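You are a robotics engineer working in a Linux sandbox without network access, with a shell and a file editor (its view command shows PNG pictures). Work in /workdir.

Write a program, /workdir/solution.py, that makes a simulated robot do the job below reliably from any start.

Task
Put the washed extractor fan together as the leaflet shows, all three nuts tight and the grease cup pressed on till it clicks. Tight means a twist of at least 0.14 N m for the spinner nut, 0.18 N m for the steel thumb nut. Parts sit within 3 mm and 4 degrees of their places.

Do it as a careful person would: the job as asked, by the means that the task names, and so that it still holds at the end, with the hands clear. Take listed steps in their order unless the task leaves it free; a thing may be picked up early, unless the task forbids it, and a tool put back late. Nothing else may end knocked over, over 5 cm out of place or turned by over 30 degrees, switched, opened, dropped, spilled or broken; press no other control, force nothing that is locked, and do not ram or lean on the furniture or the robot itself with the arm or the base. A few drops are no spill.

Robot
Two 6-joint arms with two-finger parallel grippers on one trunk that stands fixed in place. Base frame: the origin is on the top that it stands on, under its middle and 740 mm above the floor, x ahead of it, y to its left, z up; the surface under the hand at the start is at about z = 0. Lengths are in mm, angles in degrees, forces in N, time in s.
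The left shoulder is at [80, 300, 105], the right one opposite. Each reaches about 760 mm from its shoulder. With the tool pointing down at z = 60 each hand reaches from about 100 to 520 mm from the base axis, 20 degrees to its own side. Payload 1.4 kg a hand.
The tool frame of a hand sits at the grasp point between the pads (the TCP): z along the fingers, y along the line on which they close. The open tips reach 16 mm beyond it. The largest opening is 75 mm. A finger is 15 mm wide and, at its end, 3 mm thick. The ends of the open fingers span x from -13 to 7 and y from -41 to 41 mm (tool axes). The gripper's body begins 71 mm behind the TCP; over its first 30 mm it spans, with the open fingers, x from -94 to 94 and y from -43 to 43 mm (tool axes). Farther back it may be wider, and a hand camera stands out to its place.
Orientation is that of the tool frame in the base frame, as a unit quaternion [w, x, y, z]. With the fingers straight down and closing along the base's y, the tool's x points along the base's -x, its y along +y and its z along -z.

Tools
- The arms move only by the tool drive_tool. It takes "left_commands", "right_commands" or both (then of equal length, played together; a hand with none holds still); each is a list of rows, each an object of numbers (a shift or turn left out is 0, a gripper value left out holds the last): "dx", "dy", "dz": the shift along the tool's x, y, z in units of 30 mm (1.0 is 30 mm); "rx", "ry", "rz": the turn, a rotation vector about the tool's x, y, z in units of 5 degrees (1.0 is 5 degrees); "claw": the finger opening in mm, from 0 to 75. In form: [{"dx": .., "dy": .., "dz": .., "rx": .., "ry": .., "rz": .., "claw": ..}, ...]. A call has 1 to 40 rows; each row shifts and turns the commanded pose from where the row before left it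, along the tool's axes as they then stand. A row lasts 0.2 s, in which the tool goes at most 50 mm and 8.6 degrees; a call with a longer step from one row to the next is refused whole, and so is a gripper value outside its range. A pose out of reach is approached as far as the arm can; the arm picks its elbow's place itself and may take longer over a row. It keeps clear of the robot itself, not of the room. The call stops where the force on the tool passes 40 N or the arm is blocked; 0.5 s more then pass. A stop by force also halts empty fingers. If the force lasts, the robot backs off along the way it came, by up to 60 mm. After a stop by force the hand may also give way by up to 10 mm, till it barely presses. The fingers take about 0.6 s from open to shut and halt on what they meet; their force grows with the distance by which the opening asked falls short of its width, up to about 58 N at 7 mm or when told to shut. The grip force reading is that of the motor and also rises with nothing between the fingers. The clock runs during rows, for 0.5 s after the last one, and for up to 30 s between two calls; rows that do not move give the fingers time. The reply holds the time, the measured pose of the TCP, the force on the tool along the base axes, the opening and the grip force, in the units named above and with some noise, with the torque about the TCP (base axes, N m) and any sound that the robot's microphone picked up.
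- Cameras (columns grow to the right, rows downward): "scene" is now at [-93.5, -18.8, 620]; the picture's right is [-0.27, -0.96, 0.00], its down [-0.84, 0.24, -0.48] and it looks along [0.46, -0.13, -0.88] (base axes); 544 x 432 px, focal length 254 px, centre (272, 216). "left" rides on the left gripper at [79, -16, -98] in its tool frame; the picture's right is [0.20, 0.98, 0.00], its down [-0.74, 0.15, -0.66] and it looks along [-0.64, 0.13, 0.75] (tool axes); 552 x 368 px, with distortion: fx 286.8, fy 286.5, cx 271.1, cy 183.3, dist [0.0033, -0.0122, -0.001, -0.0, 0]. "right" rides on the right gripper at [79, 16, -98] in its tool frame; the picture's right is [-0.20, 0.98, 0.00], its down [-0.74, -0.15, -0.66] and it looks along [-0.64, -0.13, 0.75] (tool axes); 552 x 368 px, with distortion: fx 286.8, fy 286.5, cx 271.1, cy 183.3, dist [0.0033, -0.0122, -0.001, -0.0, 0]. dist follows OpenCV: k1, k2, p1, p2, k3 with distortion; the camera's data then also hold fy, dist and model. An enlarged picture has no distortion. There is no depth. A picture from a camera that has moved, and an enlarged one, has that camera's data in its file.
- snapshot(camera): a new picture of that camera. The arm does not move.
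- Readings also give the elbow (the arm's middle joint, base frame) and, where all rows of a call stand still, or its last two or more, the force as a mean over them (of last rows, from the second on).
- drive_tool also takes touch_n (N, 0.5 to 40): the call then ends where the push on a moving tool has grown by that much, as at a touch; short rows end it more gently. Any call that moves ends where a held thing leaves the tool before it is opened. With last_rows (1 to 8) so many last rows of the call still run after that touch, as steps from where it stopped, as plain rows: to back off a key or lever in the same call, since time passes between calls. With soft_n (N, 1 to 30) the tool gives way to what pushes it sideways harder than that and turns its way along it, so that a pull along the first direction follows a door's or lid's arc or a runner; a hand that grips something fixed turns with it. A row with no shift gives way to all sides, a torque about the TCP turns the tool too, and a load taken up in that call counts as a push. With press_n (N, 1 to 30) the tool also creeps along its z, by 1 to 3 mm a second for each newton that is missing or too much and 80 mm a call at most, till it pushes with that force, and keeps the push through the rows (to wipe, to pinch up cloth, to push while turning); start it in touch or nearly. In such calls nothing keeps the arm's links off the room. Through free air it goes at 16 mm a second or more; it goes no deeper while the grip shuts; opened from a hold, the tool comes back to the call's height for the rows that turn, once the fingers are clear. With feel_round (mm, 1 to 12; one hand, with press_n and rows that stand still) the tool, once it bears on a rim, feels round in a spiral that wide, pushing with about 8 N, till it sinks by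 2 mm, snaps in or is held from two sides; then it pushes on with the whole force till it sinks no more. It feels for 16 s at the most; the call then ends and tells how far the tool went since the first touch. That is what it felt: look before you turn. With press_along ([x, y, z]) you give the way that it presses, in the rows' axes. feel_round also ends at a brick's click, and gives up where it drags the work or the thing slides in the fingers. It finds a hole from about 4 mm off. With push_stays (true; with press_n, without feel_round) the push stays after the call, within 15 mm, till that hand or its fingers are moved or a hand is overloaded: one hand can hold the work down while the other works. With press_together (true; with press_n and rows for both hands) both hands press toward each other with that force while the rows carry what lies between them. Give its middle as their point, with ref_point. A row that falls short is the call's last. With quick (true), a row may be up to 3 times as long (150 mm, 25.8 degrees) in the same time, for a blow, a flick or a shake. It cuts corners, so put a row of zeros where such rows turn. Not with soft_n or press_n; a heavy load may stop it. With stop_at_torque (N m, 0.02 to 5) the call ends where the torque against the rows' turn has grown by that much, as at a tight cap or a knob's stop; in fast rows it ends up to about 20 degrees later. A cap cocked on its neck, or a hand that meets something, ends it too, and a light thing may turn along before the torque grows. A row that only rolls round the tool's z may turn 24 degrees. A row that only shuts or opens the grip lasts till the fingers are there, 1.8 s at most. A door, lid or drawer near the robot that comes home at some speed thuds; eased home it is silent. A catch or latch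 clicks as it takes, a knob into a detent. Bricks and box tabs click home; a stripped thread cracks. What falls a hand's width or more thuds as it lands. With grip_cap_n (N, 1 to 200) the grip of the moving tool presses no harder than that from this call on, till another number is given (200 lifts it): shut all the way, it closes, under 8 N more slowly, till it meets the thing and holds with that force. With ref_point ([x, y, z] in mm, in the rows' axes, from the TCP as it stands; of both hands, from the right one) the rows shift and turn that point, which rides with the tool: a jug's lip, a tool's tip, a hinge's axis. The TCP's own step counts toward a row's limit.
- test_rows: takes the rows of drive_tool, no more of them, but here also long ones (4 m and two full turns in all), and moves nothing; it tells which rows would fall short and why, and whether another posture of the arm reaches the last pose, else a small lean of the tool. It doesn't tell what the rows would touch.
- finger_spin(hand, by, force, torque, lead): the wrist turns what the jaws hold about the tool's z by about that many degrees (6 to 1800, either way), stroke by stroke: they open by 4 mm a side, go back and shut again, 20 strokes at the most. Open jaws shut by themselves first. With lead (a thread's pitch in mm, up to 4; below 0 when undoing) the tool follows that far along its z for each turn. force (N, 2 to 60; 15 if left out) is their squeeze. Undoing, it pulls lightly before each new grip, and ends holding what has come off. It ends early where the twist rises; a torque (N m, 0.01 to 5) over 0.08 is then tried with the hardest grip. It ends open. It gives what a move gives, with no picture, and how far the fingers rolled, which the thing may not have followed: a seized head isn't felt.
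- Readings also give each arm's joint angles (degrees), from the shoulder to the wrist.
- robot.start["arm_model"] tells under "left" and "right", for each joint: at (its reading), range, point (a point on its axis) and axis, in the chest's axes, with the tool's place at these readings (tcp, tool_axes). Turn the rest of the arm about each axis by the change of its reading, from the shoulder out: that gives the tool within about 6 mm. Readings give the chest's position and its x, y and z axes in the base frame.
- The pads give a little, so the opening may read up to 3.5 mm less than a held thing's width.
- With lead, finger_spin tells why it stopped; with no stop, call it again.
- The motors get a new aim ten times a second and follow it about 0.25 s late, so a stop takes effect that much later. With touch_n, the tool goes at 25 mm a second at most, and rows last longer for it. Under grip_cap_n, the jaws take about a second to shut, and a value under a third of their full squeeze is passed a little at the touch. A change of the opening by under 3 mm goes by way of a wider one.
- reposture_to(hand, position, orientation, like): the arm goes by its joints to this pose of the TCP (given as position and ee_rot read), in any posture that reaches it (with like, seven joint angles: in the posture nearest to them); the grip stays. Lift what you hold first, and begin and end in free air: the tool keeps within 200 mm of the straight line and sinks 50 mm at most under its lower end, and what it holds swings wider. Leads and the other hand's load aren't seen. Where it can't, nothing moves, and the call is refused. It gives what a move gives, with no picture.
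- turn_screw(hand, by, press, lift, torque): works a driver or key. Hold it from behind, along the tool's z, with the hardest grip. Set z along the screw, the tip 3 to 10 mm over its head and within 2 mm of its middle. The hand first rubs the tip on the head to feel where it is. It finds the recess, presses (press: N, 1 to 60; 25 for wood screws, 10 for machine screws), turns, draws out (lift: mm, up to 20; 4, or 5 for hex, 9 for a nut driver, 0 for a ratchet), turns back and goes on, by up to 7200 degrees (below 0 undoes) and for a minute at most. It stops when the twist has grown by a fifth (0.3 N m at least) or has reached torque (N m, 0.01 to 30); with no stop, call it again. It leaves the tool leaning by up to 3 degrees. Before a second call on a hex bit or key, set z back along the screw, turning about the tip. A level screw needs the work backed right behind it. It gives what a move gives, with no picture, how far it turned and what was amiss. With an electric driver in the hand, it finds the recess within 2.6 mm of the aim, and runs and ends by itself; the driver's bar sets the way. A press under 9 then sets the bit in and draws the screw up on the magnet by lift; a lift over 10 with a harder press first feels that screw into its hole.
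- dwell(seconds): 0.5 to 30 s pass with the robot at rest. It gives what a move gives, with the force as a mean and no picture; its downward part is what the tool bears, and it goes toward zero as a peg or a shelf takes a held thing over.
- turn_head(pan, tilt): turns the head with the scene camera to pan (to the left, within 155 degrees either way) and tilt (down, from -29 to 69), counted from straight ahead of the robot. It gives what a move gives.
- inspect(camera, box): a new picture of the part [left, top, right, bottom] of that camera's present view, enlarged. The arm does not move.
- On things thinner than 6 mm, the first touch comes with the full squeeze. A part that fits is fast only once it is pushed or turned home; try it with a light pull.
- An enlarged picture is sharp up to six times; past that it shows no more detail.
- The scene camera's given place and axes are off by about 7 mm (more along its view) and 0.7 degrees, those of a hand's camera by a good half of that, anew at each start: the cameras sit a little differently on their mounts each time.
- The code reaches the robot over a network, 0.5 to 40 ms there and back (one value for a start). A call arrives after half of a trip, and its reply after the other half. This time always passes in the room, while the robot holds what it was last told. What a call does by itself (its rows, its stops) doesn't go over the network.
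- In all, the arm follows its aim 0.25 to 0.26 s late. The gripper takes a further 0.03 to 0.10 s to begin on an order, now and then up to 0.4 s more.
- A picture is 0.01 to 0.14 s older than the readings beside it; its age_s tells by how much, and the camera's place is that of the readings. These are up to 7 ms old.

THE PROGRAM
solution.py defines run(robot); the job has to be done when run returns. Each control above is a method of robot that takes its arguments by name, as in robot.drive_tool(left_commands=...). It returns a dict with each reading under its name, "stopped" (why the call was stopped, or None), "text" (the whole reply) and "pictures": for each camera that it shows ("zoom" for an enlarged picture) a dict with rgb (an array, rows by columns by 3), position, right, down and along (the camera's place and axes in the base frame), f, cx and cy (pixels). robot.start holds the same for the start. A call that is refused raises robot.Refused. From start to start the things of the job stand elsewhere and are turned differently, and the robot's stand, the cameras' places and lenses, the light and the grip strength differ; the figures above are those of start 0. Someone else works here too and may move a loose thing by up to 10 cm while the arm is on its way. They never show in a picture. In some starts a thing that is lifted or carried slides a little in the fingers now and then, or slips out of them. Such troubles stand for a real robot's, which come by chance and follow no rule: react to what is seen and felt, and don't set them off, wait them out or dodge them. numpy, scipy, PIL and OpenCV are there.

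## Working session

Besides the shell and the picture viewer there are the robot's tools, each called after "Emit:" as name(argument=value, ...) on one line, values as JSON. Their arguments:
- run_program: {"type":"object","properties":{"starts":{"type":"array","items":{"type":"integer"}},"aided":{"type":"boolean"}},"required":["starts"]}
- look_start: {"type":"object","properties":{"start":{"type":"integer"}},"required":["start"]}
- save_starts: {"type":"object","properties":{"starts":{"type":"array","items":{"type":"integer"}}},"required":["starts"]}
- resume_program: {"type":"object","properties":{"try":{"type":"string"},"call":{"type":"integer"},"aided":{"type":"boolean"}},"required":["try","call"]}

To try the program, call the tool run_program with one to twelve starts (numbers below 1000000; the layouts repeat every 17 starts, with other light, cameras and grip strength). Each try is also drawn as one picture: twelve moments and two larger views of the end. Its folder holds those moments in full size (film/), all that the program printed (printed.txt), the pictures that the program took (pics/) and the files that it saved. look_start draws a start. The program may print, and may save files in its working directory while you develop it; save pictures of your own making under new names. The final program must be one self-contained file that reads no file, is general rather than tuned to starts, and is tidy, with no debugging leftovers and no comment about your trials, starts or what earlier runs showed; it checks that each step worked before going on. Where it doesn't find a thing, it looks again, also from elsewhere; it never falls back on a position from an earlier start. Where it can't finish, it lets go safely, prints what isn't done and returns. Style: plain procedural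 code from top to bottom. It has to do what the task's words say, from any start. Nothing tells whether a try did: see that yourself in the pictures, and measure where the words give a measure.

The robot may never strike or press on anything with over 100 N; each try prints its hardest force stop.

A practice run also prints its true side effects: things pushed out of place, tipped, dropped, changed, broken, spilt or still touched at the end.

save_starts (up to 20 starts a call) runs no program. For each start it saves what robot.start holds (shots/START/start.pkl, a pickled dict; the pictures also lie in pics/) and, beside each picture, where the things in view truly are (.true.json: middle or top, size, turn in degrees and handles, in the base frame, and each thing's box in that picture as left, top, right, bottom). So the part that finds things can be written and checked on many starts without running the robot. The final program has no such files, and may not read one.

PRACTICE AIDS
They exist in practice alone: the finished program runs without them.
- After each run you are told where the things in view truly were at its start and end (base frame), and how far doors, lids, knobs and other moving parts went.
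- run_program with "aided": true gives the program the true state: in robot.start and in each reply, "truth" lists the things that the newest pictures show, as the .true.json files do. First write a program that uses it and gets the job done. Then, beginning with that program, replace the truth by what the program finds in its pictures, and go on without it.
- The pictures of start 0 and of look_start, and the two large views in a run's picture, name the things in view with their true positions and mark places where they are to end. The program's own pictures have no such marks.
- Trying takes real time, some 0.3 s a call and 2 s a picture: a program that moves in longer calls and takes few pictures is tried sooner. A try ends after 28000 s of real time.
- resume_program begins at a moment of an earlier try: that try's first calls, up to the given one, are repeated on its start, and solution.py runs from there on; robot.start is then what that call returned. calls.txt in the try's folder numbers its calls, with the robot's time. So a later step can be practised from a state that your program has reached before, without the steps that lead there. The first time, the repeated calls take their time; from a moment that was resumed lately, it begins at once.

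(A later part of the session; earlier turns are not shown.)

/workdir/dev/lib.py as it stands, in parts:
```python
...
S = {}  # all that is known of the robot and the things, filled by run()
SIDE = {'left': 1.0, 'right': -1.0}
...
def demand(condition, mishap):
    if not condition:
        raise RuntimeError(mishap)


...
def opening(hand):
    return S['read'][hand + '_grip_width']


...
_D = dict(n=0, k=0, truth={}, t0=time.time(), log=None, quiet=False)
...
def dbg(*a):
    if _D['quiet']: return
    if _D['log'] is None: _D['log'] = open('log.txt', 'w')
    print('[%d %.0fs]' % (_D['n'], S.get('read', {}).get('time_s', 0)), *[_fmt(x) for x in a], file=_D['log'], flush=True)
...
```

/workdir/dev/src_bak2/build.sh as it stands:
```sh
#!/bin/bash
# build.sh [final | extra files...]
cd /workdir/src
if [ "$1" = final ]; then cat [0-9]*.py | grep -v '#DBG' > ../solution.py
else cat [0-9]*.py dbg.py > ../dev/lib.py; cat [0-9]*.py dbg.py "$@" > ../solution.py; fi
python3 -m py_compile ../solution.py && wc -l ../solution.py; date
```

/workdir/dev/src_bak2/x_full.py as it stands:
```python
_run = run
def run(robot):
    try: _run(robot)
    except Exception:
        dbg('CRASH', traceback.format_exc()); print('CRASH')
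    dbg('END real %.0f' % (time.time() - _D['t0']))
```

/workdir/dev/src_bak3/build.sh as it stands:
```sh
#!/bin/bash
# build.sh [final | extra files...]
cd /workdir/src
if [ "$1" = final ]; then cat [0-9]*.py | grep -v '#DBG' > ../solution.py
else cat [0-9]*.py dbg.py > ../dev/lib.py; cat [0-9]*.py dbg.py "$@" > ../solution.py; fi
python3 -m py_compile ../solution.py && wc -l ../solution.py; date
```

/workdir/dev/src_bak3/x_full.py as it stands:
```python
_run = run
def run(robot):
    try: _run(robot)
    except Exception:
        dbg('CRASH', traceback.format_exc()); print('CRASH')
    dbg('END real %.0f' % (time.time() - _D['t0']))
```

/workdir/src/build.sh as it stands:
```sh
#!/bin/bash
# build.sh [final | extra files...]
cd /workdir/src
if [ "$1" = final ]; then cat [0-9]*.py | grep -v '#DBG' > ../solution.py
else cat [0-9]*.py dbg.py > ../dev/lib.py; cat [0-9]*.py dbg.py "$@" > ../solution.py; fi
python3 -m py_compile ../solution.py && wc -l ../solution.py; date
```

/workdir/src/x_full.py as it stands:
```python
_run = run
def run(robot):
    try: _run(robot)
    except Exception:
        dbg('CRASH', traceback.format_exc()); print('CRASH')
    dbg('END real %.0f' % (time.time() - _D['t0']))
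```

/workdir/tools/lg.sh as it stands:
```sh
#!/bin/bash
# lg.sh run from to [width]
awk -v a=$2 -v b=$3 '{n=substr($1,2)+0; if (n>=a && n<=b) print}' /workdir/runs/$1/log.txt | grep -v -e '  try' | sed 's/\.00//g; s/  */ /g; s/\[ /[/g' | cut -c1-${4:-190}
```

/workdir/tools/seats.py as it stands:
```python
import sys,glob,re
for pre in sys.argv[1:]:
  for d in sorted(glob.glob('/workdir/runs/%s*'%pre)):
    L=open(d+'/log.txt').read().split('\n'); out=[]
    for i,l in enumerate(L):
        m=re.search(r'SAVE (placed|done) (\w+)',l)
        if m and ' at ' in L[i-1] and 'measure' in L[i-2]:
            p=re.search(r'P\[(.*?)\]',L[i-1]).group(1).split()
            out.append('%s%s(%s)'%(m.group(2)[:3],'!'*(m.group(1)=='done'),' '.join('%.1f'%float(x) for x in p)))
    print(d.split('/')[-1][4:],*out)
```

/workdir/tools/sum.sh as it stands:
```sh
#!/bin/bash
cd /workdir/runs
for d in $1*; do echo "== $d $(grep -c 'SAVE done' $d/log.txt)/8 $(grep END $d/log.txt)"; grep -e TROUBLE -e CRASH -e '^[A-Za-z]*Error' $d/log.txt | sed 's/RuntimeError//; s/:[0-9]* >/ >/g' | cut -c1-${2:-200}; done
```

Emit:
run_program(starts=[51,53,55,57,59,60,61,63,64,65,67], aided=true)

```text
start 51: the program ran to its end; ended at 1220 s after 893 calls; force stops 0; side effects: none; picture: runs/027_start51/film.png
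truly, at the start (base frame, mm): fan motor plate middle [253.0, -139.0, 68.0], turned 16.0 degrees; shaft spacer middle [96.0, -488.0, 5.0], turned 136.0 degrees; fan wheel middle [180.0, 127.0, 24.0], turned 88.0 degrees; fan cowl middle [434.0, 204.0, 53.0], turned -112.0 degrees; wire guard middle [348.0, -438.0, 18.0], turned -90.0 degrees; spinner nut middle [176.0, -495.0, 18.0], turned 157.0 degrees; steel thumb nut middle [10.0, -494.0, 8.0], turned 10.0 degrees; steel thumb nut middle [230.0, -523.0, 16.0], turned 17.0 degrees; grease cup middle [250.0, 250.0, 24.0], turned -53.0 degrees; fan leaflet middle [573.0, -193.0, 133.0], turned -88.0 degrees; blue prep board middle [288.0, -138.0, 4.0], turned -90.0 degrees
truly, at the end (base frame, mm): fan motor plate middle [253.0, -139.0, 68.0], turned 16.0 degrees; fan wheel middle [255.0, -134.0, 70.0], turned 77.0 degrees; fan cowl middle [254.0, -140.0, 65.0], turned -169.0 degrees; wire guard middle [252.0, -139.0, 120.0], turned 15.0 degrees; steel thumb nut middle [158.0, -166.0, 123.0], turned 161.0 degrees; steel thumb nut middle [348.0, -112.0, 123.0], turned 30.0 degrees; grease cup middle [252.0, -139.0, 131.0], turned -128.0 degrees
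Fitted: spacer.
Mishap: the wheel has left the fingers.
While backing off: stopped in row 2 (right hand): the held thing left the tool; the commanded pose is now the measured one.
Fitted: wheel.
Fitted: spinner.
Fitted: cowl.
Fitted: guard.
Fitted: thumb 1.
Fitted: thumb 2.
Fitted: cup.
The fan is put together.

start 53: the program ran to its end; ended at 1241 s after 908 calls; force stops 0; side effects: none; picture: runs/027_start53/film.png
truly, at the start (base frame, mm): fan motor plate middle [404.0, 163.0, 68.0], turned -85.0 degrees; shaft spacer middle [122.0, 81.0, 5.0], turned 44.0 degrees; fan wheel middle [184.0, 443.0, 24.0], turned -108.0 degrees; fan cowl middle [429.0, 615.0, 53.0], turned 16.0 degrees; wire guard middle [441.0, -166.0, 18.0], turned -122.0 degrees; spinner nut middle [198.0, 138.0, 18.0], turned 155.0 degrees; steel thumb nut middle [211.0, -217.0, 16.0], turned 11.0 degrees; steel thumb nut middle [209.0, -63.0, 16.0], turned 135.0 degrees; grease cup middle [442.0, 366.0, 24.0], turned 165.0 degrees; blue prep board middle [338.0, 212.0, 4.0], turned -90.0 degrees; orange t-shirt middle [284.0, -642.0, 10.0], its own corners (two of the hem, then the upper outer ends) [[492.0, -809.0, 2.0], [489.0, -501.0, 14.0], [261.0, -527.0, 12.0], [259.0, -774.0, 4.0]], the middle of its top edge [83.0, -627.0, 13.0], 63% lying open
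truly, at the end (base frame, mm): fan motor plate middle [404.0, 163.0, 68.0], turned -85.0 degrees; fan wheel middle [401.0, 166.0, 70.0], turned 141.0 degrees; fan cowl middle [405.0, 163.0, 65.0], turned -47.0 degrees; wire guard middle [403.0, 163.0, 120.0], turned -85.0 degrees; spinner nut middle [404.0, 163.0, 97.0], turned -174.0 degrees; steel thumb nut middle [412.0, 65.0, 123.0], turned 29.0 degrees; steel thumb nut middle [395.0, 262.0, 123.0], turned 162.0 degrees; grease cup middle [403.0, 163.0, 131.0], turned 151.0 degrees
Fitted: spacer.
Fitted: wheel.
Fitted: spinner.
Fitted: cowl.
Fitted: guard.
Fitted: thumb 1.
Fitted: thumb 2.
Fitted: cup.
The fan is put together.

start 55: the program ran to its end; ended at 1227 s after 891 calls; force stops 0; side effects: none; picture: runs/027_start55/film.png
truly, at the start (base frame, mm): fan motor plate middle [348.0, 58.0, 68.0], turned -90.0 degrees; shaft spacer middle [141.0, 12.0, 5.0], turned -167.0 degrees; fan wheel middle [226.0, 293.0, 24.0], turned 69.0 degrees; fan cowl middle [474.0, 492.0, 50.0], turned 143.0 degrees; wire guard middle [489.0, -267.0, 18.0], turned 172.0 degrees; spinner nut middle [158.0, -200.0, 10.0], turned 18.0 degrees; steel thumb nut middle [193.0, -33.0, 16.0], turned 163.0 degrees; steel thumb nut middle [219.0, -103.0, 16.0], turned -13.0 degrees; grease cup middle [457.0, 232.0, 24.0], turned -95.0 degrees; blue prep board middle [348.0, 58.0, 4.0], turned -90.0 degrees; fan leaflet middle [627.0, 59.0, 133.0], turned -90.0 degrees
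truly, at the end (base frame, mm): fan motor plate middle [348.0, 58.0, 68.0], turned -90.0 degrees; fan wheel middle [352.0, 57.0, 70.0], turned -10.0 degrees; fan cowl middle [349.0, 57.0, 65.0], turned 74.0 degrees; wire guard middle [348.0, 58.0, 120.0], turned -90.0 degrees; spinner nut middle [348.0, 58.0, 97.0], turned 57.0 degrees; steel thumb nut middle [348.0, -41.0, 123.0], turned 90.0 degrees; steel thumb nut middle [349.0, 157.0, 123.0], turned 25.0 degrees; grease cup middle [348.0, 58.0, 131.0], turned -95.0 degrees
Fitted: spacer.
Fitted: wheel.
Fitted: spinner.
Fitted: cowl.
Fitted: guard.
Fitted: thumb 1.
Fitted: thumb 2.
Fitted: cup.
The fan is put together.

start 57: the program ran to its end; ended at 1209 s after 891 calls; force stops 0; side effects: none; picture: runs/027_start57/film.png
truly, at the start (base frame, mm): fan motor plate middle [338.0, -188.0, 68.0], turned -90.0 degrees; shaft spacer middle [483.0, -275.0, 13.0], turned 25.0 degrees; fan wheel middle [360.0, 30.0, 24.0], turned -21.0 degrees; fan cowl middle [466.0, 248.0, 50.0], turned -141.0 degrees; wire guard middle [389.0, -540.0, 18.0], turned 104.0 degrees; spinner nut middle [194.0, -334.0, 18.0], turned 174.0 degrees; steel thumb nut middle [291.0, -374.0, 16.0], turned -60.0 degrees; steel thumb nut middle [66.0, -473.0, 8.0], turned 12.0 degrees; grease cup middle [182.0, -125.0, 24.0], turned -53.0 degrees; blue prep board middle [338.0, -188.0, 4.0], turned -90.0 degrees; fan leaflet middle [628.0, -170.0, 133.0], turned -92.0 degrees
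truly, at the end (base frame, mm): fan motor plate middle [338.0, -188.0, 68.0], turned -90.0 degrees; fan wheel middle [341.0, -192.0, 70.0], turned -42.0 degrees; fan cowl middle [339.0, -188.0, 65.0], turned 116.0 degrees; wire guard middle [339.0, -187.0, 120.0], turned 90.0 degrees; spinner nut middle [338.0, -188.0, 97.0], turned 134.0 degrees; steel thumb nut middle [338.0, -287.0, 123.0], turned -87.0 degrees; steel thumb nut middle [338.0, -89.0, 123.0], turned 105.0 degrees; grease cup middle [339.0, -187.0, 131.0], turned -74.0 degrees
Fitted: spacer.
Fitted: wheel.
Fitted: spinner.
Fitted: cowl.
Fitted: guard.
Fitted: thumb 1.
Fitted: thumb 2.
Fitted: cup.
The fan is put together.

start 59: the program ran to its end; ended at 1192 s after 835 calls; force stops 0; side effects: none; picture: runs/027_start59/film.png
truly, at the start (base frame, mm): fan motor plate middle [246.0, 70.0, 68.0], turned 167.0 degrees; shaft spacer middle [363.0, -86.0, 13.0], turned 17.0 degrees; fan wheel middle [227.0, 358.0, 24.0], turned 143.0 degrees; fan cowl middle [466.0, 465.0, 53.0], turned 23.0 degrees; wire guard middle [349.0, -258.0, 18.0], turned 83.0 degrees; spinner nut middle [437.0, 15.0, 18.0], turned 133.0 degrees; steel thumb nut middle [170.0, -120.0, 16.0], turned -169.0 degrees; steel thumb nut middle [174.0, -188.0, 16.0], turned 110.0 degrees; grease cup middle [386.0, 292.0, 24.0], turned 46.0 degrees; blue prep board middle [325.0, 93.0, 4.0], turned -91.0 degrees; fan leaflet middle [631.0, 42.0, 133.0], turned -89.0 degrees
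truly, at the end (base frame, mm): fan motor plate middle [246.0, 71.0, 68.0], turned 167.0 degrees; fan wheel middle [251.0, 72.0, 70.0], turned 31.0 degrees; fan cowl middle [247.0, 70.0, 65.0], turned -50.0 degrees; wire guard middle [247.0, 71.0, 120.0], turned 167.0 degrees; spinner nut middle [246.0, 71.0, 97.0], turned -169.0 degrees; steel thumb nut middle [149.0, 93.0, 123.0], turned -159.0 degrees; steel thumb nut middle [342.0, 49.0, 123.0], turned 101.0 degrees; grease cup middle [247.0, 71.0, 131.0], turned 33.0 degrees
Fitted: spacer.
Fitted: wheel.
Fitted: spinner.
Fitted: cowl.
Fitted: guard.
Fitted: thumb 1.
Fitted: thumb 2.
Fitted: cup.
The fan is put together.

start 60: the program ran to its end; ended at 1270 s after 940 calls; force stops 0; side effects: none; picture: runs/027_start60/film.png
truly, at the start (base frame, mm): fan motor plate middle [386.0, 228.0, 68.0], turned -174.0 degrees; shaft spacer middle [129.0, 71.0, 5.0], turned 117.0 degrees; fan wheel middle [171.0, 452.0, 23.0], turned 171.0 degrees; fan cowl middle [502.0, 593.0, 51.0], turned -127.0 degrees; wire guard middle [418.0, -131.0, 18.0], turned -16.0 degrees; spinner nut middle [144.0, 186.0, 10.0], turned -15.0 degrees; steel thumb nut middle [223.0, -46.0, 16.0], turned -32.0 degrees; steel thumb nut middle [217.0, -121.0, 16.0], turned -46.0 degrees; grease cup middle [467.0, 425.0, 24.0], turned 13.0 degrees; blue prep board middle [338.0, 212.0, 4.0], turned -90.0 degrees; fan leaflet middle [630.0, 236.0, 133.0], turned -89.0 degrees; orange t-shirt middle [284.0, -642.0, 10.0], its own corners (two of the hem, then the upper outer ends) [[492.0, -809.0, 2.0], [489.0, -501.0, 14.0], [261.0, -527.0, 12.0], [259.0, -774.0, 4.0]], the middle of its top edge [83.0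, -627.0, 13.0], 63% lying open
truly, at the end (base frame, mm): fan motor plate middle [386.0, 228.0, 68.0], turned -174.0 degrees; fan wheel middle [388.0, 233.0, 70.0], turned 70.0 degrees; fan cowl middle [387.0, 229.0, 65.0], turned -142.0 degrees; wire guard middle [386.0, 229.0, 120.0], turned 6.0 degrees; spinner nut middle [386.0, 228.0, 97.0], turned -19.0 degrees; steel thumb nut middle [287.0, 218.0, 123.0], turned 0.0 degrees; steel thumb nut middle [484.0, 238.0, 123.0], turned 0.0 degrees; grease cup middle [386.0, 229.0, 131.0], turned -22.0 degrees
Fitted: spacer.
Fitted: wheel.
Fitted: spinner.
Fitted: cowl.
Fitted: guard.
Fitted: thumb 1.
Mishap: stopped in row 9 (left hand): the held thing left the tool; the commanded pose is now the measured one.
Fitted: thumb 2.
Mishap: the cup is not where it was.
Fitted: cup.
The fan is put together.

start 61: the program ran to its end; ended at 1415 s after 1040 calls; force stops 0; side effects: none; picture: runs/027_start61/film.png
truly, at the start (base frame, mm): fan motor plate middle [375.0, 206.0, 68.0], turned 179.0 degrees; shaft spacer middle [237.0, -160.0, 13.0], turned 132.0 degrees; fan wheel middle [218.0, 417.0, 24.0], turned 23.0 degrees; fan cowl middle [486.0, 587.0, 53.0], turned 78.0 degrees; wire guard middle [449.0, -159.0, 18.0], turned -4.0 degrees; spinner nut middle [34.0, -85.0, 10.0], turned -91.0 degrees; steel thumb nut middle [294.0, 49.0, 16.0], turned 112.0 degrees; steel thumb nut middle [220.0, 116.0, 16.0], turned -127.0 degrees; grease cup middle [470.0, 415.0, 24.0], turned -163.0 degrees; blue prep board middle [345.0, 215.0, 4.0], turned -89.0 degrees; fan leaflet middle [624.0, 212.0, 133.0], turned -90.0 degrees; orange t-shirt middle [284.0, -642.0, 10.0],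 its own corners (two of the hem, then the upper outer ends) [[492.0, -809.0, 2.0], [489.0, -501.0, 14.0], [261.0, -527.0, 12.0], [259.0, -774.0, 4.0]], the middle of its top edge [83.0, -627.0, 13.0], 63% lying open
truly, at the end (base frame, mm): fan motor plate middle [374.0, 206.0, 68.0], turned 179.0 degrees; fan wheel middle [376.0, 201.0, 70.0], turned -61.0 degrees; fan cowl middle [375.0, 205.0, 65.0], turned 7.0 degrees; wire guard middle [375.0, 205.0, 120.0], turned -1.0 degrees; spinner nut middle [374.0, 206.0, 97.0], turned -95.0 degrees; steel thumb nut middle [275.0, 208.0, 123.0], turned 108.0 degrees; steel thumb nut middle [473.0, 204.0, 123.0], turned 112.0 degrees; grease cup middle [375.0, 205.0, 131.0], turned 176.0 degrees
Fitted: spacer.
Fitted: wheel.
Fitted: spinner.
Fitted: cowl.
Fitted: guard.
Fitted: thumb 1.
Mishap: the thumb 2 is not where it was.
Mishap: stopped in row 7 (left hand): the held thing left the tool; the commanded pose is now the measured one.
Fitted: thumb 2.
Fitted: cup.
The fan is put together.

start 63: the program ran to its end; ended at 1209 s after 876 calls; force stops 0; side effects: none; picture: runs/027_start63/film.png
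truly, at the start (base frame, mm): fan motor plate middle [274.0, 200.0, 68.0], turned 20.0 degrees; shaft spacer middle [188.0, -96.0, 13.0], turned 2.0 degrees; fan wheel middle [174.0, 483.0, 24.0], turned -135.0 degrees; fan cowl middle [415.0, 525.0, 53.0], turned 97.0 degrees; wire guard middle [410.0, -196.0, 18.0], turned -7.0 degrees; spinner nut middle [179.0, -163.0, 18.0], turned -114.0 degrees; steel thumb nut middle [261.0, -224.0, 16.0], turned 102.0 degrees; steel thumb nut middle [288.0, -59.0, 16.0], turned -47.0 degrees; grease cup middle [408.0, 375.0, 24.0], turned 3.0 degrees; blue prep board middle [325.0, 201.0, 4.0], turned -89.0 degrees; fan leaflet middle [619.0, 168.0, 133.0], turned -91.0 degrees; orange t-shirt middle [284.0, -642.0, 10.0], its own corners (two of the hem, then the upper outer ends) [[492.0, -809.0, 2.0], [489.0, -501.0, 14.0], [261.0, -527.0, 12.0], [259.0, -774.0, 4.0]], the middle of its top edge [83.0, -627.0, 13.0], 63% lying open
truly, at the end (base frame, mm): fan motor plate middle [273.0, 200.0, 68.0], turned 20.0 degrees; fan wheel middle [270.0, 204.0, 70.0], turned 136.0 degrees; fan cowl middle [274.0, 200.0, 65.0], turned 37.0 degrees; wire guard middle [274.0, 201.0, 120.0], turned -160.0 degrees; spinner nut middle [273.0, 200.0, 97.0], turned -50.0 degrees; steel thumb nut middle [366.0, 234.0, 123.0], turned 147.0 degrees; steel thumb nut middle [180.0, 167.0, 123.0], turned -87.0 degrees; grease cup middle [274.0, 201.0, 131.0], turned 4.0 degrees
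Fitted: spacer.
Fitted: wheel.
Fitted: spinner.
Fitted: cowl.
Fitted: guard.
Fitted: thumb 1.
Fitted: thumb 2.
Fitted: cup.
The fan is put together.

start 64: the program ran to its end; ended at 1304 s after 944 calls; force stops 0; side effects: none; picture: runs/027_start64/film.png
truly, at the start (base frame, mm): fan motor plate middle [344.0, -179.0, 68.0], turned -90.0 degrees; shaft spacer middle [175.0, -329.0, 10.0], turned 173.0 degrees; fan wheel middle [273.0, 39.0, 24.0], turned -90.0 degrees; fan cowl middle [440.0, 261.0, 51.0], turned -103.0 degrees; wire guard middle [402.0, -479.0, 18.0], turned -90.0 degrees; spinner nut middle [182.0, -602.0, 18.0], turned -73.0 degrees; steel thumb nut middle [126.0, -453.0, 8.0], turned -7.0 degrees; grease cup middle [194.0, -71.0, 24.0], turned -79.0 degrees; blue prep board middle [344.0, -179.0, 4.0], turned -90.0 degrees; fan leaflet middle [629.0, -132.0, 133.0], turned -90.0 degrees
truly, at the end (base frame, mm): fan motor plate middle [343.0, -179.0, 68.0], turned -90.0 degrees; fan wheel middle [340.0, -182.0, 70.0], turned -124.0 degrees; fan cowl middle [344.0, -179.0, 65.0], turned 175.0 degrees; wire guard middle [342.0, -179.0, 120.0], turned -91.0 degrees; spinner nut middle [343.0, -179.0, 97.0], turned -18.0 degrees; steel thumb nut middle [344.0, -80.0, 123.0], turned 73.0 degrees; steel thumb nut middle [343.0, -278.0, 123.0], turned -68.0 degrees; grease cup middle [342.0, -179.0, 131.0], turned -140.0 degrees
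Mishap: stopped in row 1 (right hand): the held thing left the tool; the commanded pose is now the measured one.
Fitted: spacer.
Fitted: wheel.
Fitted: spinner.
Fitted: cowl.
Fitted: guard.
Fitted: thumb 1.
Fitted: thumb 2.
Fitted: cup.
The fan is put together.

start 65: the program ran to its end; ended at 1172 s after 847 calls; force stops 0; side effects: none; picture: runs/027_start65/film.png
truly, at the start (base frame, mm): fan motor plate middle [300.0, -198.0, 68.0], turned 159.0 degrees; shaft spacer middle [120.0, -532.0, 5.0], turned -36.0 degrees; fan wheel middle [188.0, 68.0, 24.0], turned 63.0 degrees; fan cowl middle [488.0, 188.0, 52.0], turned -110.0 degrees; wire guard middle [400.0, -593.0, 18.0], turned -97.0 degrees; spinner nut middle [261.0, -518.0, 18.0], turned 4.0 degrees; steel thumb nut middle [494.0, -426.0, 16.0], turned 57.0 degrees; steel thumb nut middle [142.0, -451.0, 8.0], turned 17.0 degrees; grease cup middle [481.0, 38.0, 24.0], turned 92.0 degrees; blue prep board middle [338.0, -188.0, 4.0], turned -90.0 degrees
truly, at the end (base frame, mm): fan motor plate middle [300.0, -198.0, 68.0], turned 159.0 degrees; fan wheel middle [304.0, -197.0, 70.0], turned 10.0 degrees; fan cowl middle [301.0, -198.0, 65.0], turned 170.0 degrees; wire guard middle [300.0, -197.0, 120.0], turned -21.0 degrees; spinner nut middle [300.0, -198.0, 97.0], turned 28.0 degrees; steel thumb nut middle [207.0, -163.0, 123.0], turned 39.0 degrees; steel thumb nut middle [392.0, -233.0, 123.0], turned 2.0 degrees; grease cup middle [300.0, -197.0, 131.0], turned 51.0 degrees
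Fitted: spacer.
Fitted: wheel.
Fitted: spinner.
Fitted: cowl.
Fitted: guard.
Fitted: thumb 1.
Fitted: thumb 2.
Fitted: cup.
The fan is put together.

start 67: the program ran to its end; ended at 1208 s after 890 calls; force stops 0; side effects: none; picture: runs/027_start67/film.png
truly, at the start (base frame, mm): fan motor plate middle [359.0, 126.0, 68.0], turned -73.0 degrees; shaft spacer middle [182.0, 258.0, 13.0], turned -76.0 degrees; fan wheel middle [205.0, 440.0, 24.0], turned 143.0 degrees; fan cowl middle [450.0, 499.0, 53.0], turned 28.0 degrees; wire guard middle [396.0, -157.0, 18.0], turned -90.0 degrees; spinner nut middle [227.0, -158.0, 18.0], turned -166.0 degrees; steel thumb nut middle [177.0, 84.0, 16.0], turned -135.0 degrees; steel thumb nut middle [269.0, -267.0, 16.0], turned -118.0 degrees; grease cup middle [386.0, 309.0, 24.0], turned -88.0 degrees; blue prep board middle [335.0, 143.0, 4.0], turned -90.0 degrees; fan leaflet middle [622.0, 98.0, 133.0], turned -89.0 degrees
truly, at the end (base frame, mm): fan motor plate middle [359.0, 126.0, 68.0], turned -73.0 degrees; fan wheel middle [363.0, 129.0, 70.0], turned 51.0 degrees; fan cowl middle [360.0, 126.0, 65.0], turned -34.0 degrees; wire guard middle [360.0, 125.0, 120.0], turned -72.0 degrees; spinner nut middle [359.0, 126.0, 97.0], turned -113.0 degrees; steel thumb nut middle [389.0, 31.0, 123.0], turned -133.0 degrees; steel thumb nut middle [330.0, 220.0, 123.0], turned -3.0 degrees; grease cup middle [360.0, 125.0, 131.0], turned -91.0 degrees
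Fitted: spacer.
Fitted: wheel.
Fitted: spinner.
Fitted: cowl.
Fitted: guard.
Fitted: thumb 1.
Fitted: thumb 2.
Fitted: cup.
The fan is put together.
```

```bash
cd /workdir; tools/sum.sh 027 160; python3 tools/seats.py 027; grep -h -o "heard.*" runs/027*/log.txt | cut -c1-80 | sort | uniq -c; cp -r src dev/src_bak4
```

```text
== 027_start51 8/8 [893 1220s] END real 2102
[219 242s] TROUBLE ('the wheel has left the fingers') fit > fetch > pick > check_hold:1413
[222 243s] TROUBLE backing off stopped in row 2 (right hand): the held thing left the tool; the commanded pose is now the measured one
== 027_start53 8/8 [908 1241s] END real 2146
== 027_start55 8/8 [891 1227s] END real 2169
== 027_start57 8/8 [891 1209s] END real 2104
== 027_start59 8/8 [835 1192s] END real 2092
== 027_start60 8/8 [940 1270s] END real 2191
[687 918s] TROUBLE ('stopped in row 9 (left hand): the held thing left the tool; the commanded pose is now the measured one') fit > put_on > offer > hover > tra
[882 1201s] TROUBLE ('the cup is not where it was') fit > fetch > pick > sight:1399
== 027_start61 8/8 [1040 1415s] END real 2386
[712 967s] TROUBLE ('the thumb 2 is not where it was') fit > fetch > pick > sight:1399
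[743 1006s] TROUBLE ('stopped in row 7 (left hand): the held thing left the tool; the commanded pose is now the measured one') fit > put_on > offer > hover > tr
== 027_start63 8/8 [876 1209s] END real 2097
== 027_start64 8/8 [944 1304s] END real 2182
[205 244s] TROUBLE ('stopped in row 1 (right hand): the held thing left the tool; the commanded pose is now the measured one') fit > put_on > offer > hover > tr
== 027_start65 8/8 [847 1172s] END real 1989
== 027_start67 8/8 [890 1208s] END real 2033
start51 spa(0.0 -0.1 -0.7) whe(0.3 0.3 -0.1) spi(-0.2 0.0 6.5) spi!(-0.1 0.1 0.3) cow(-0.5 -0.0 2.4) gua(-0.8 -0.2 0.8) thu(-1.3 0.4 7.9) thu!(-0.0 0.0 -0.5) thu(-0.3 -0.1 7.5) thu!(-0.1 -0.8 0.3)
start53 spa(0.3 0.3 -0.1) whe(0.4 0.4 -0.2) spi(0.0 -0.0 6.5) spi!(-0.1 0.2 0.0) cow(0.0 -0.1 0.7) gua(0.5 -0.2 -0.0) thu(0.2 -0.8 6.6) thu!(0.2 -0.4 -0.2) thu(-0.2 -0.1 5.4) thu!(-0.1 -0.1 -0.6)
start55 spa(0.5 0.6 -0.4) whe(0.7 0.1 -0.2) spi(-0.0 -0.0 6.4) spi!(0.1 -0.1 0.8) cow(0.0 0.3 0.4) gua(0.7 -0.0 0.1) thu(0.2 -1.5 7.5) thu!(-0.0 -0.6 -0.3) thu(0.2 0.5 6.1) thu!(0.0 -0.5 0.7)
start57 spa(-0.1 0.7 -0.1) whe(0.3 0.2 0.1) spi(-0.2 -0.5 6.9) spi!(0.0 0.3 0.4) cow(0.1 -0.4 1.2) gua(-0.8 0.8 -0.0) thu(-0.6 -0.9 6.9) thu!(0.1 -0.3 -0.3) thu(-0.1 0.2 5.5) thu!(0.2 0.6 -1.4)
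start59 spa(0.3 0.3 0.6) whe(-0.8 0.2 -0.1) spi(-0.1 0.1 6.8) spi!(-0.1 0.3 0.7) cow(-0.9 -0.4 0.4) gua(-0.9 -0.8 0.2) thu(0.5 0.7 8.3) thu!(0.1 -0.1 3.0) thu(0.0 0.0 6.8) thu!(-0.8 -0.0 -0.1)
start60 spa(-0.3 0.4 -0.0) whe(0.5 -0.1 -0.0) spi(0.7 0.3 6.9) spi!(0.2 -0.0 0.2) cow(1.7 -0.0 2.0) gua(1.4 0.3 1.7) thu(2.3 0.7 8.2) thu!(0.6 0.6 0.6) thu(0.8 0.9 6.6) thu!(-0.3 0.7 -0.4)
start61 spa(-0.1 0.5 0.5) whe(-0.5 0.1 -0.1) spi(-0.3 0.1 5.6) spi!(-0.1 -0.4 -0.4) cow(0.6 -0.3 0.6) gua(-0.5 0.4 -0.2) thu(0.9 0.8 8.2) thu!(0.4 0.2 0.9) thu(-2.2 -0.8 4.7) thu!(-1.0 -0.5 -0.4)
start63 spa(-0.7 0.3 0.1) whe(-0.4 -0.2 0.0) spi(-0.8 0.2 6.9) spi!(0.2 0.1 0.1) cow(0.4 0.5 0.6) gua(1.3 0.3 0.2) thu(-0.8 -0.2 7.0) thu!(0.2 -0.3 0.1) thu(-0.1 0.1 6.0) thu!(-1.4 -0.2 1.2)
start64 spa(0.4 -0.4 0.4) whe(-0.0 -0.4 -0.1) spi(0.2 -0.3 6.2) spi!(-0.2 -0.4 -0.3) cow(0.0 -0.1 0.4) gua(0.6 -1.1 -0.1) thu(-0.5 -1.2 7.0) thu!(0.4 0.1 -0.5) thu(-0.0 0.6 5.1) thu!(0.1 -0.2 -1.4)
start65 spa(0.5 -0.0 0.3) whe(0.4 0.2 0.1) spi(0.6 0.1 7.0) spi!(-0.2 -0.2 0.0) cow(-0.2 -0.6 1.4) gua(-1.0 -1.2 0.9) thu(0.1 -0.3 6.6) thu!(0.3 0.1 0.3) thu(0.8 -0.2 8.8) thu!(-0.0 -0.2 1.5)
start67 spa(0.1 0.0 0.3) whe(-0.2 0.2 -0.2) spi(-0.1 -0.1 5.9) spi!(0.1 0.2 -0.1) cow(-1.1 -0.2 0.2) gua(0.8 0.3 -0.2) thu(0.1 -0.3 6.4) thu!(-0.2 -1.1 0.6) thu(-0.3 0.0 5.5) thu!(0.1 -0.5 0.4)
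     11 heard: snap)
```

View /workdir/runs/027_start61/film.png

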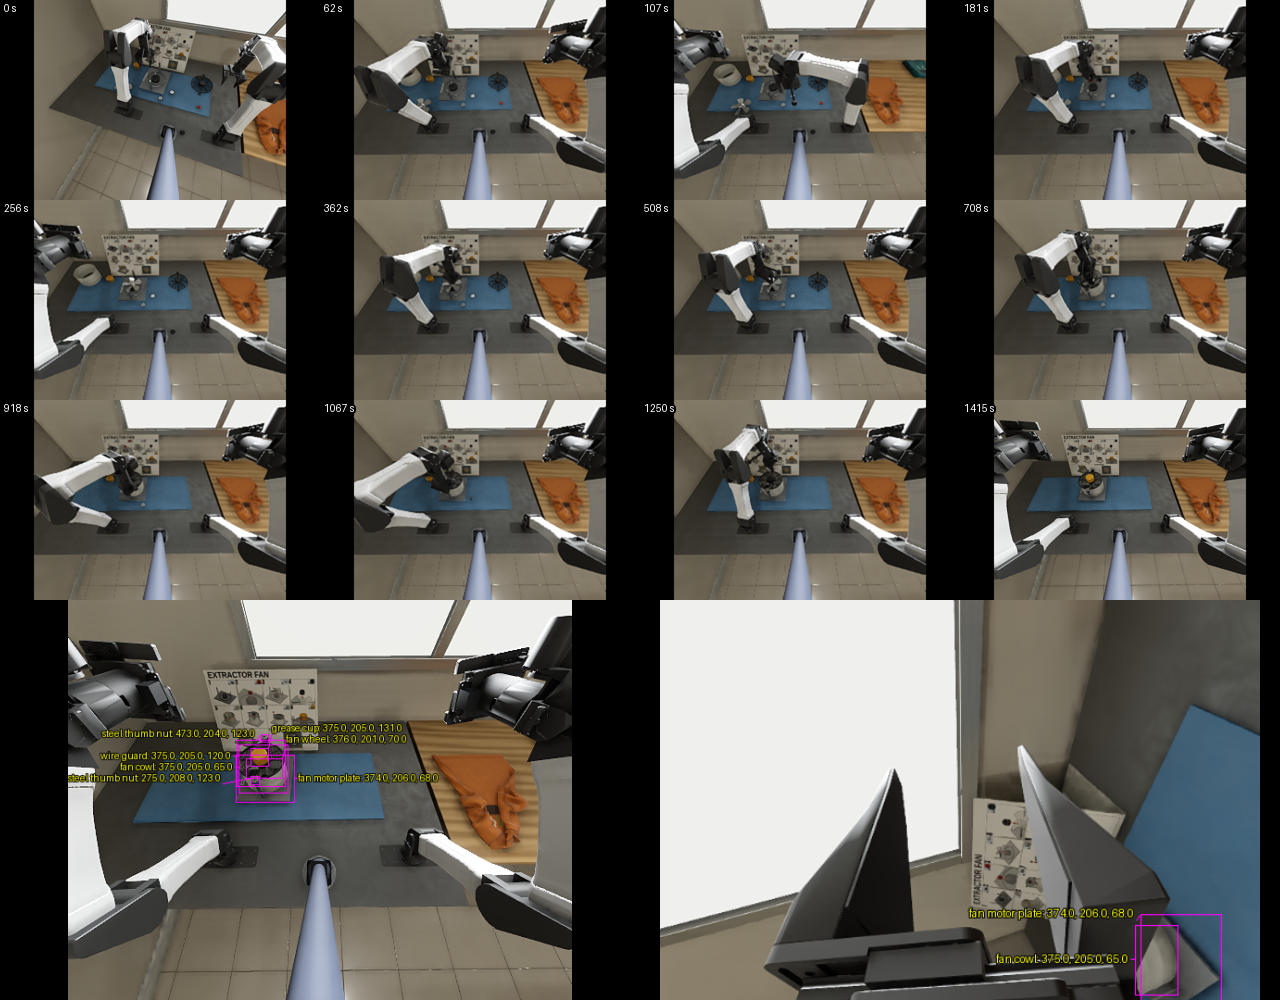

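```bash
cd /workdir; cat > tools/tights.py <<'E'
import sys,glob,re
for pre in sys.argv[1:]:
  for d in sorted(glob.glob('/workdir/runs/%s*'%pre)):
    out=[]; print(d.split('/')[-1])
    for l in open(d+'/log.txt'):
        w=l.split()
        if len(w)<4: continue
        if w[2]=='tighten': out.append('%d'%round(100*float(w[5]))); last=w[3]
        if w[2]=='stroke' and w[6]=='True': out.append('|s%s'%w[3])
        if w[2]=='SAVE' and w[3]=='done' and out: print('   ',w[4][:5],*out,'turn',last); out=[]
E
python3 tools/tights.py 027; ls /workdir/*.png /tmp/*leaf* 2>/dev/null; ls runs | head -20
```

```text
027_start51
    spinn |s10 28 26 23 25 37 38 49 58 |s11 turn 13.64
    thumb |s11 9 16 13 21 25 23 27 31 31 32 32 40 40 44 42 |s12 turn 28.50
    thumb |s12 9 12 8 14 20 23 23 26 32 36 32 39 37 35 39 42 |s13 turn 32.00
027_start53
    spinn |s10 15 17 24 28 31 53 52 |s11 turn 13.95
    thumb |s15 9 10 12 17 23 25 27 33 40 41 31 43 37 43 42 |s16 turn 28.06
    thumb |s11 12 19 22 22 24 26 25 31 37 28 37 35 44 49 |s12 turn 26.31
027_start55
    spinn |s10 21 15 20 38 52 38 49 43 |s11 turn 13.59
    thumb |s14 15 14 20 15 0 10 25 20 33 30 28 37 35 38 40 46 47 |s15 turn 34.20
    thumb |s10 12 12 11 15 18 32 24 28 15 22 28 32 35 39 43 33 42 40 |s11 turn 35.62
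027_start57
    spinn |s10 21 23 23 30 52 50 |s11 turn 11.51
    thumb |s10 8 15 14 18 20 23 26 27 31 36 33 40 37 40 45 45 |s11 turn 30.25
    thumb |s11 13 15 17 16 19 22 29 24 37 33 37 42 41 42 38 |s12 turn 28.31
027_start59
    spinn |s10 9 20 18 19 24 25 33 47 49 |s11 turn 19.01
    thumb |s10 12 13 15 19 22 25 33 30 39 40 32 43 38 41 46 |s11 turn 27.37
    thumb |s11 8 15 14 18 21 30 33 31 35 37 42 39 39 44 |s12 turn 26.31
027_start60
    spinn |s10 19 14 25 14 23 41 51 48 |s11 turn 16.20
    thumb |s10 8 15 15 17 16 22 26 29 33 34 37 43 36 41 43 47 |s11 turn 30.12
    thumb |s15 7 18 16 19 22 26 32 28 34 32 32 41 39 43 45 |s16 turn 28.19
027_start61
    spinn |s10 10 17 14 16 22 23 17 47 60 |s11 turn 20.82
    thumb |s10 10 13 12 19 17 27 26 35 35 39 36 35 39 44 42 |s11 turn 28.31
    thumb |s14 11 16 14 15 23 25 28 27 31 33 36 37 40 42 43 |s15 turn 28.87
027_start63
    spinn |s10 24 21 25 28 40 43 50 |s11 turn 12.69
    thumb |s10 11 12 14 26 20 19 23 24 28 34 30 36 38 40 44 38 45 |s11 turn 32.31
    thumb |s10 13 10 13 17 21 20 24 33 31 30 31 34 32 30 28 26 17 18 24 22 43 43 |s11 turn 45.12
027_start64
    spinn |s10 12 20 22 25 17 52 57 |s11 turn 15.14
    thumb |s10 10 14 17 15 18 19 27 24 23 28 29 30 31 38 34 32 35 41 44 |s11 turn 37.69
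    thumb |s10 13 15 12 18 20 18 26 26 31 37 39 37 42 44 39 48 |s11 turn 30.00
027_start65
    spinn |s10 24 23 27 26 29 54 52 |s11 turn 13.07
    thumb |s10 12 17 15 17 19 24 18 29 29 31 38 32 32 41 34 43 40 |s11 turn 32.69
    thumb |s10 7 19 18 23 27 27 32 33 36 37 39 26 46 44 |s11 turn 25.82
027_start67
    spinn |s10 11 12 16 17 21 16 42 43 59 |s11 turn 20.00
    thumb |s16 10 12 22 20 19 25 25 28 38 40 34 45 36 43 49 |s17 turn 27.69
    thumb |s10 8 8 17 15 11 14 23 20 28 29 39 38 34 42 38 47 42 |s11 turn 34.01
002_start1
003_start0
003_start1
004_start1
005_start4
006_start21
006_start4
007_start0
007_start11
007_start15
007_start8
008_start14
008_start9
009_start14
009_start9
010_start0
011_start0
012_start0
013_start0
014_start0
```

```bash
cd /workdir; for d in runs/017* runs/018* runs/019* runs/020* runs/025* runs/027*; do grep -n -e 'left the tool' -e 'left the fingers' -e 'not where it was' $d/log.txt 2>/dev/null | grep 'TROUBLE Runtime' | sed "s#^#${d#runs/} #" | sed 's/RuntimeError//; s/:[0-9]* >/ >/g; s/; the commanded.*one//' | cut -c1-170; done; tools/lg.sh 027_start60 680 720 200 | grep -v settle | head -30
```

```text
017_start10 57:[140 161s] TROUBLE ('the spacer is not where it was') fit > fit > fetch > pick > sight:1342
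017_start18 82:[190 207s] TROUBLE ('the wheel is not where it was') fit > fit > fetch > pick > sight:1342
019_start30 55:[138 187s] TROUBLE ('the spacer is not where it was') fit > fetch > move_nearer > pick > sight:1365
020_start1 300:[678 869s] TROUBLE ('the thumb 2 is not where it was') fit > fetch > pick > sight:1373
020_start5 162:[378 475s] TROUBLE ('the cowl is not where it was') fit > fetch > pick > sight:1373
025_start34 277:[649 745s] TROUBLE ('the plate is not where it was') fit > put_on > measure > follow_plate:1190
025_start34 281:[657 753s] TROUBLE ('the plate is not where it was') fit > put_on > measure > follow_plate:1190
025_start34 284:[680 775s] TROUBLE ('the plate is not where it was') fit > fetch > locate > survey > follow_plate:1190
025_start34 286:[693 775s] TROUBLE ('the plate is not where it was') fit > fetch > locate > survey > follow_plate:1190
025_start34 288:[706 775s] TROUBLE ('the plate is not where it was') fit > fetch > locate > survey > follow_plate:1190
025_start34 290:[719 775s] TROUBLE ('the plate is not where it was') fit > fetch > locate > survey > follow_plate:1190
025_start36 187:[448 550s] TROUBLE ('stopped in row 11 (left hand): the held thing left the tool') fit > put_on > offer > travel > follow > drive:656
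025_start36 260:[629 753s] TROUBLE ('the plate is not where it was') fit > put_on > measure > follow_plate:1190
025_start36 280:[670 817s] TROUBLE ('the plate is not where it was') fit > put_on > measure > follow_plate:1190
025_start40 89:[215 238s] TROUBLE ('stopped in row 8 (right hand): the held thing left the tool') fit > put_on > offer > travel > follow > drive:656
025_start40 106:[248 278s] TROUBLE ('stopped in row 11 (right hand): the held thing left the tool') fit > put_on > offer > travel > follow > drive:656
025_start40 234:[549 686s] TROUBLE ('stopped in row 11 (right hand): the held thing left the tool') fit > put_on > offer > travel > follow > drive:656
025_start40 271:[630 772s] TROUBLE ('the guard is not where it was') fit > fetch > pick > sight:1375
025_start42 268:[606 759s] TROUBLE ('the plate is not where it was') fit > put_on > measure > follow_plate:1190
025_start42 281:[645 816s] TROUBLE ('the plate is not where it was') fit > put_on > measure > follow_plate:1190
025_start46 275:[637 738s] TROUBLE ('the plate is not where it was') fit > put_on > measure > follow_plate:1190
025_start46 279:[645 747s] TROUBLE ('the plate is not where it was') fit > put_on > measure > follow_plate:1190
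025_start46 292:[686 797s] TROUBLE ('the plate is not where it was') fit > put_on > measure > follow_plate:1190
025_start46 296:[694 803s] TROUBLE ('the plate is not where it was') fit > put_on > measure > follow_plate:1190
025_start46 316:[731 854s] TROUBLE ('the plate is not where it was') fit > put_on > measure > follow_plate:1190
025_start46 320:[739 861s] TROUBLE ('the plate is not where it was') fit > put_on > measure > follow_plate:1190
025_start47 244:[579 757s] TROUBLE ('the guard is not where it was') fit > fetch > pick > sight:1375
027_start51 86:[219 242s] TROUBLE ('the wheel has left the fingers') fit > fetch > pick > check_hold:1413
027_start60 312:[687 918s] TROUBLE ('stopped in row 9 (left hand): the held thing left the tool') fit > put_on > offer > hover > travel > follow > drive:658
027_start60 409:[882 1201s] TROUBLE ('the cup is not where it was') fit > fetch > pick > sight:1399
027_start61 306:[712 967s] TROUBLE ('the thumb 2 is not where it was') fit > fetch > pick > sight:1399
027_start61 328:[743 1006s] TROUBLE ('stopped in row 7 (left hand): the held thing left the tool') fit > put_on > offer > hover > travel > follow > drive:658
027_start64 73:[205 244s] TROUBLE ('stopped in row 1 (right hand): the held thing left the tool') fit > put_on > offer > hover > travel > follow > drive:658
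[680 907s] sight thumb 2 (0.98 1 0.67 P[222.43 -114.18 11.96] z[-02, 08, 1.0] h-0.0) (((287 218 123) 0 0) ((217 -121 16) -47 0))
[683 911s] grasp thumb 2 [0.17 0.34 -0.14] (-0.10 0.10 0.70) [-69.37 36.83 75.94 53.02 -0.99 -4.1 ]
[686 914s] hold thumb 2 [-0.3 -0.3 0.34 0.37 -0.09 0.01] 0.99 (41.18 41.18 36.41 36.51) 24.90 (((287 218 123) 0 0) ((217 -121 34) -46 1))
[686 914s] SAVE fetched thumb 2 real 1697 cpu 226 rss 268
[687 918s] ! drive_tool stopped in row 9 (left hand): the held thing left the tool; the commanded pose is now the measured one (stopped in row 9 (left hand): the held thing left the tool; the commande
[687 918s] TROUBLE RuntimeError('stopped in row 9 (left hand): the held thing left the tool; the commanded pose is now the measured one') fit:1771 > put_on:1610 > offer:1601 > hover:877 > travel:870 >
[689 918s] SAVE trouble real 1702 cpu 226 rss 268
[706 929s] found thumb 2 P[266.62 -96.8 8.42] z[02, 0.012, 1.0] h-0.0 (((262 -101 16) -30 0))
[707 929s] locate thumb 2 (0.87 1 0.72 P[265.93 -96.94 9.19] z[-06, 0.023, 1.0] h0.0) (((262 -101 16) -30 0))
[707 929s] plan thumb 2 left 2.93 P[264.19 -92.65 28.85] z[0.135, -0.246, -0.96] h120.1
[711 947s] sight thumb 2 (0.92 1 0.56 P[268.66 -94.47 11.02] z[-0.016, -08, 1.0] h-0.0) (((262 -101 16) -30 0))
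[713 949s] sight thumb 2 (0.97 1 0.69 P[267.26 -94.12 10.96] z[-0.016, 05, 1.0] h-0.0) (((262 -101 16) -30 0))
[717 954s] grasp thumb 2 [-0.14 -0. 1.43] (2.20 -2.20 0.40) [-62.66 35.8 78.39 50.39 -1.48 -0.5 ]
[720 958s] hold thumb 2 [-0.02 -0.15 -0.71 0.49 0.17 -0.19] 0.94 (35.99 33.17 35.99 32.98) 24.10 (((260 -99 34) -30 1))
[720 958s] SAVE fetched thumb 2 real 1763 cpu 243 rss 274
```

```bash
cd /workdir/src; cat > x_drop.py <<'E'


# practice only: lets each part go once during its carry, to exercise the recovery
_D['max_troubles'] = 40; _D['dropped'] = set(); _D['row limit'] = 12
_act, _trouble = act, dbg_trouble
def act(name, **arguments):
    stack = [f.name for f in traceback.extract_stack()]
    hand = next((h for h in SIDE if h + '_commands' in arguments), None)
    if hand and 'offer' in stack and 'travel' in stack and S['held'][hand] and S['held'][hand] not in _D['dropped']:
        rng = _D.setdefault('rng', np.random.default_rng(int(abs(S['scene'][0, 3]) * 1e4)))
        _D['dropped'].add(S['held'][hand])
        rows = arguments[hand + '_commands']; k = int(rng.integers(1, min(len(rows), _D['row limit']) + 1))
        dbg('INJECT', S['held'][hand], k, len(rows))
        rows = rows[:k + 1]; rows[k - 1]['claw'] = min(75, opening(hand) + 12)
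        _act(name, **{hand + '_commands': rows})
        return dict(_act(name, **{hand + '_commands': [{'claw': 0}]}), stopped='injected drop')
    return _act(name, **arguments)
def dbg_trouble(e):
    _trouble(e)
    n = _D['per part', len(S['fitted'])] = _D.get(('per part', len(S['fitted'])), 0) + 1 + ('not found' in str(e))
    if n >= 5: raise KeyError('stuck')
E
./build.sh x_drop.py x_full.py; cd ..; rm -rf runs/00[2-5]_* runs/008_* runs/009_* runs/019_*/pics runs/017_*/pics
```

```text
1995 ../solution.py
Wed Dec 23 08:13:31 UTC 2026
```

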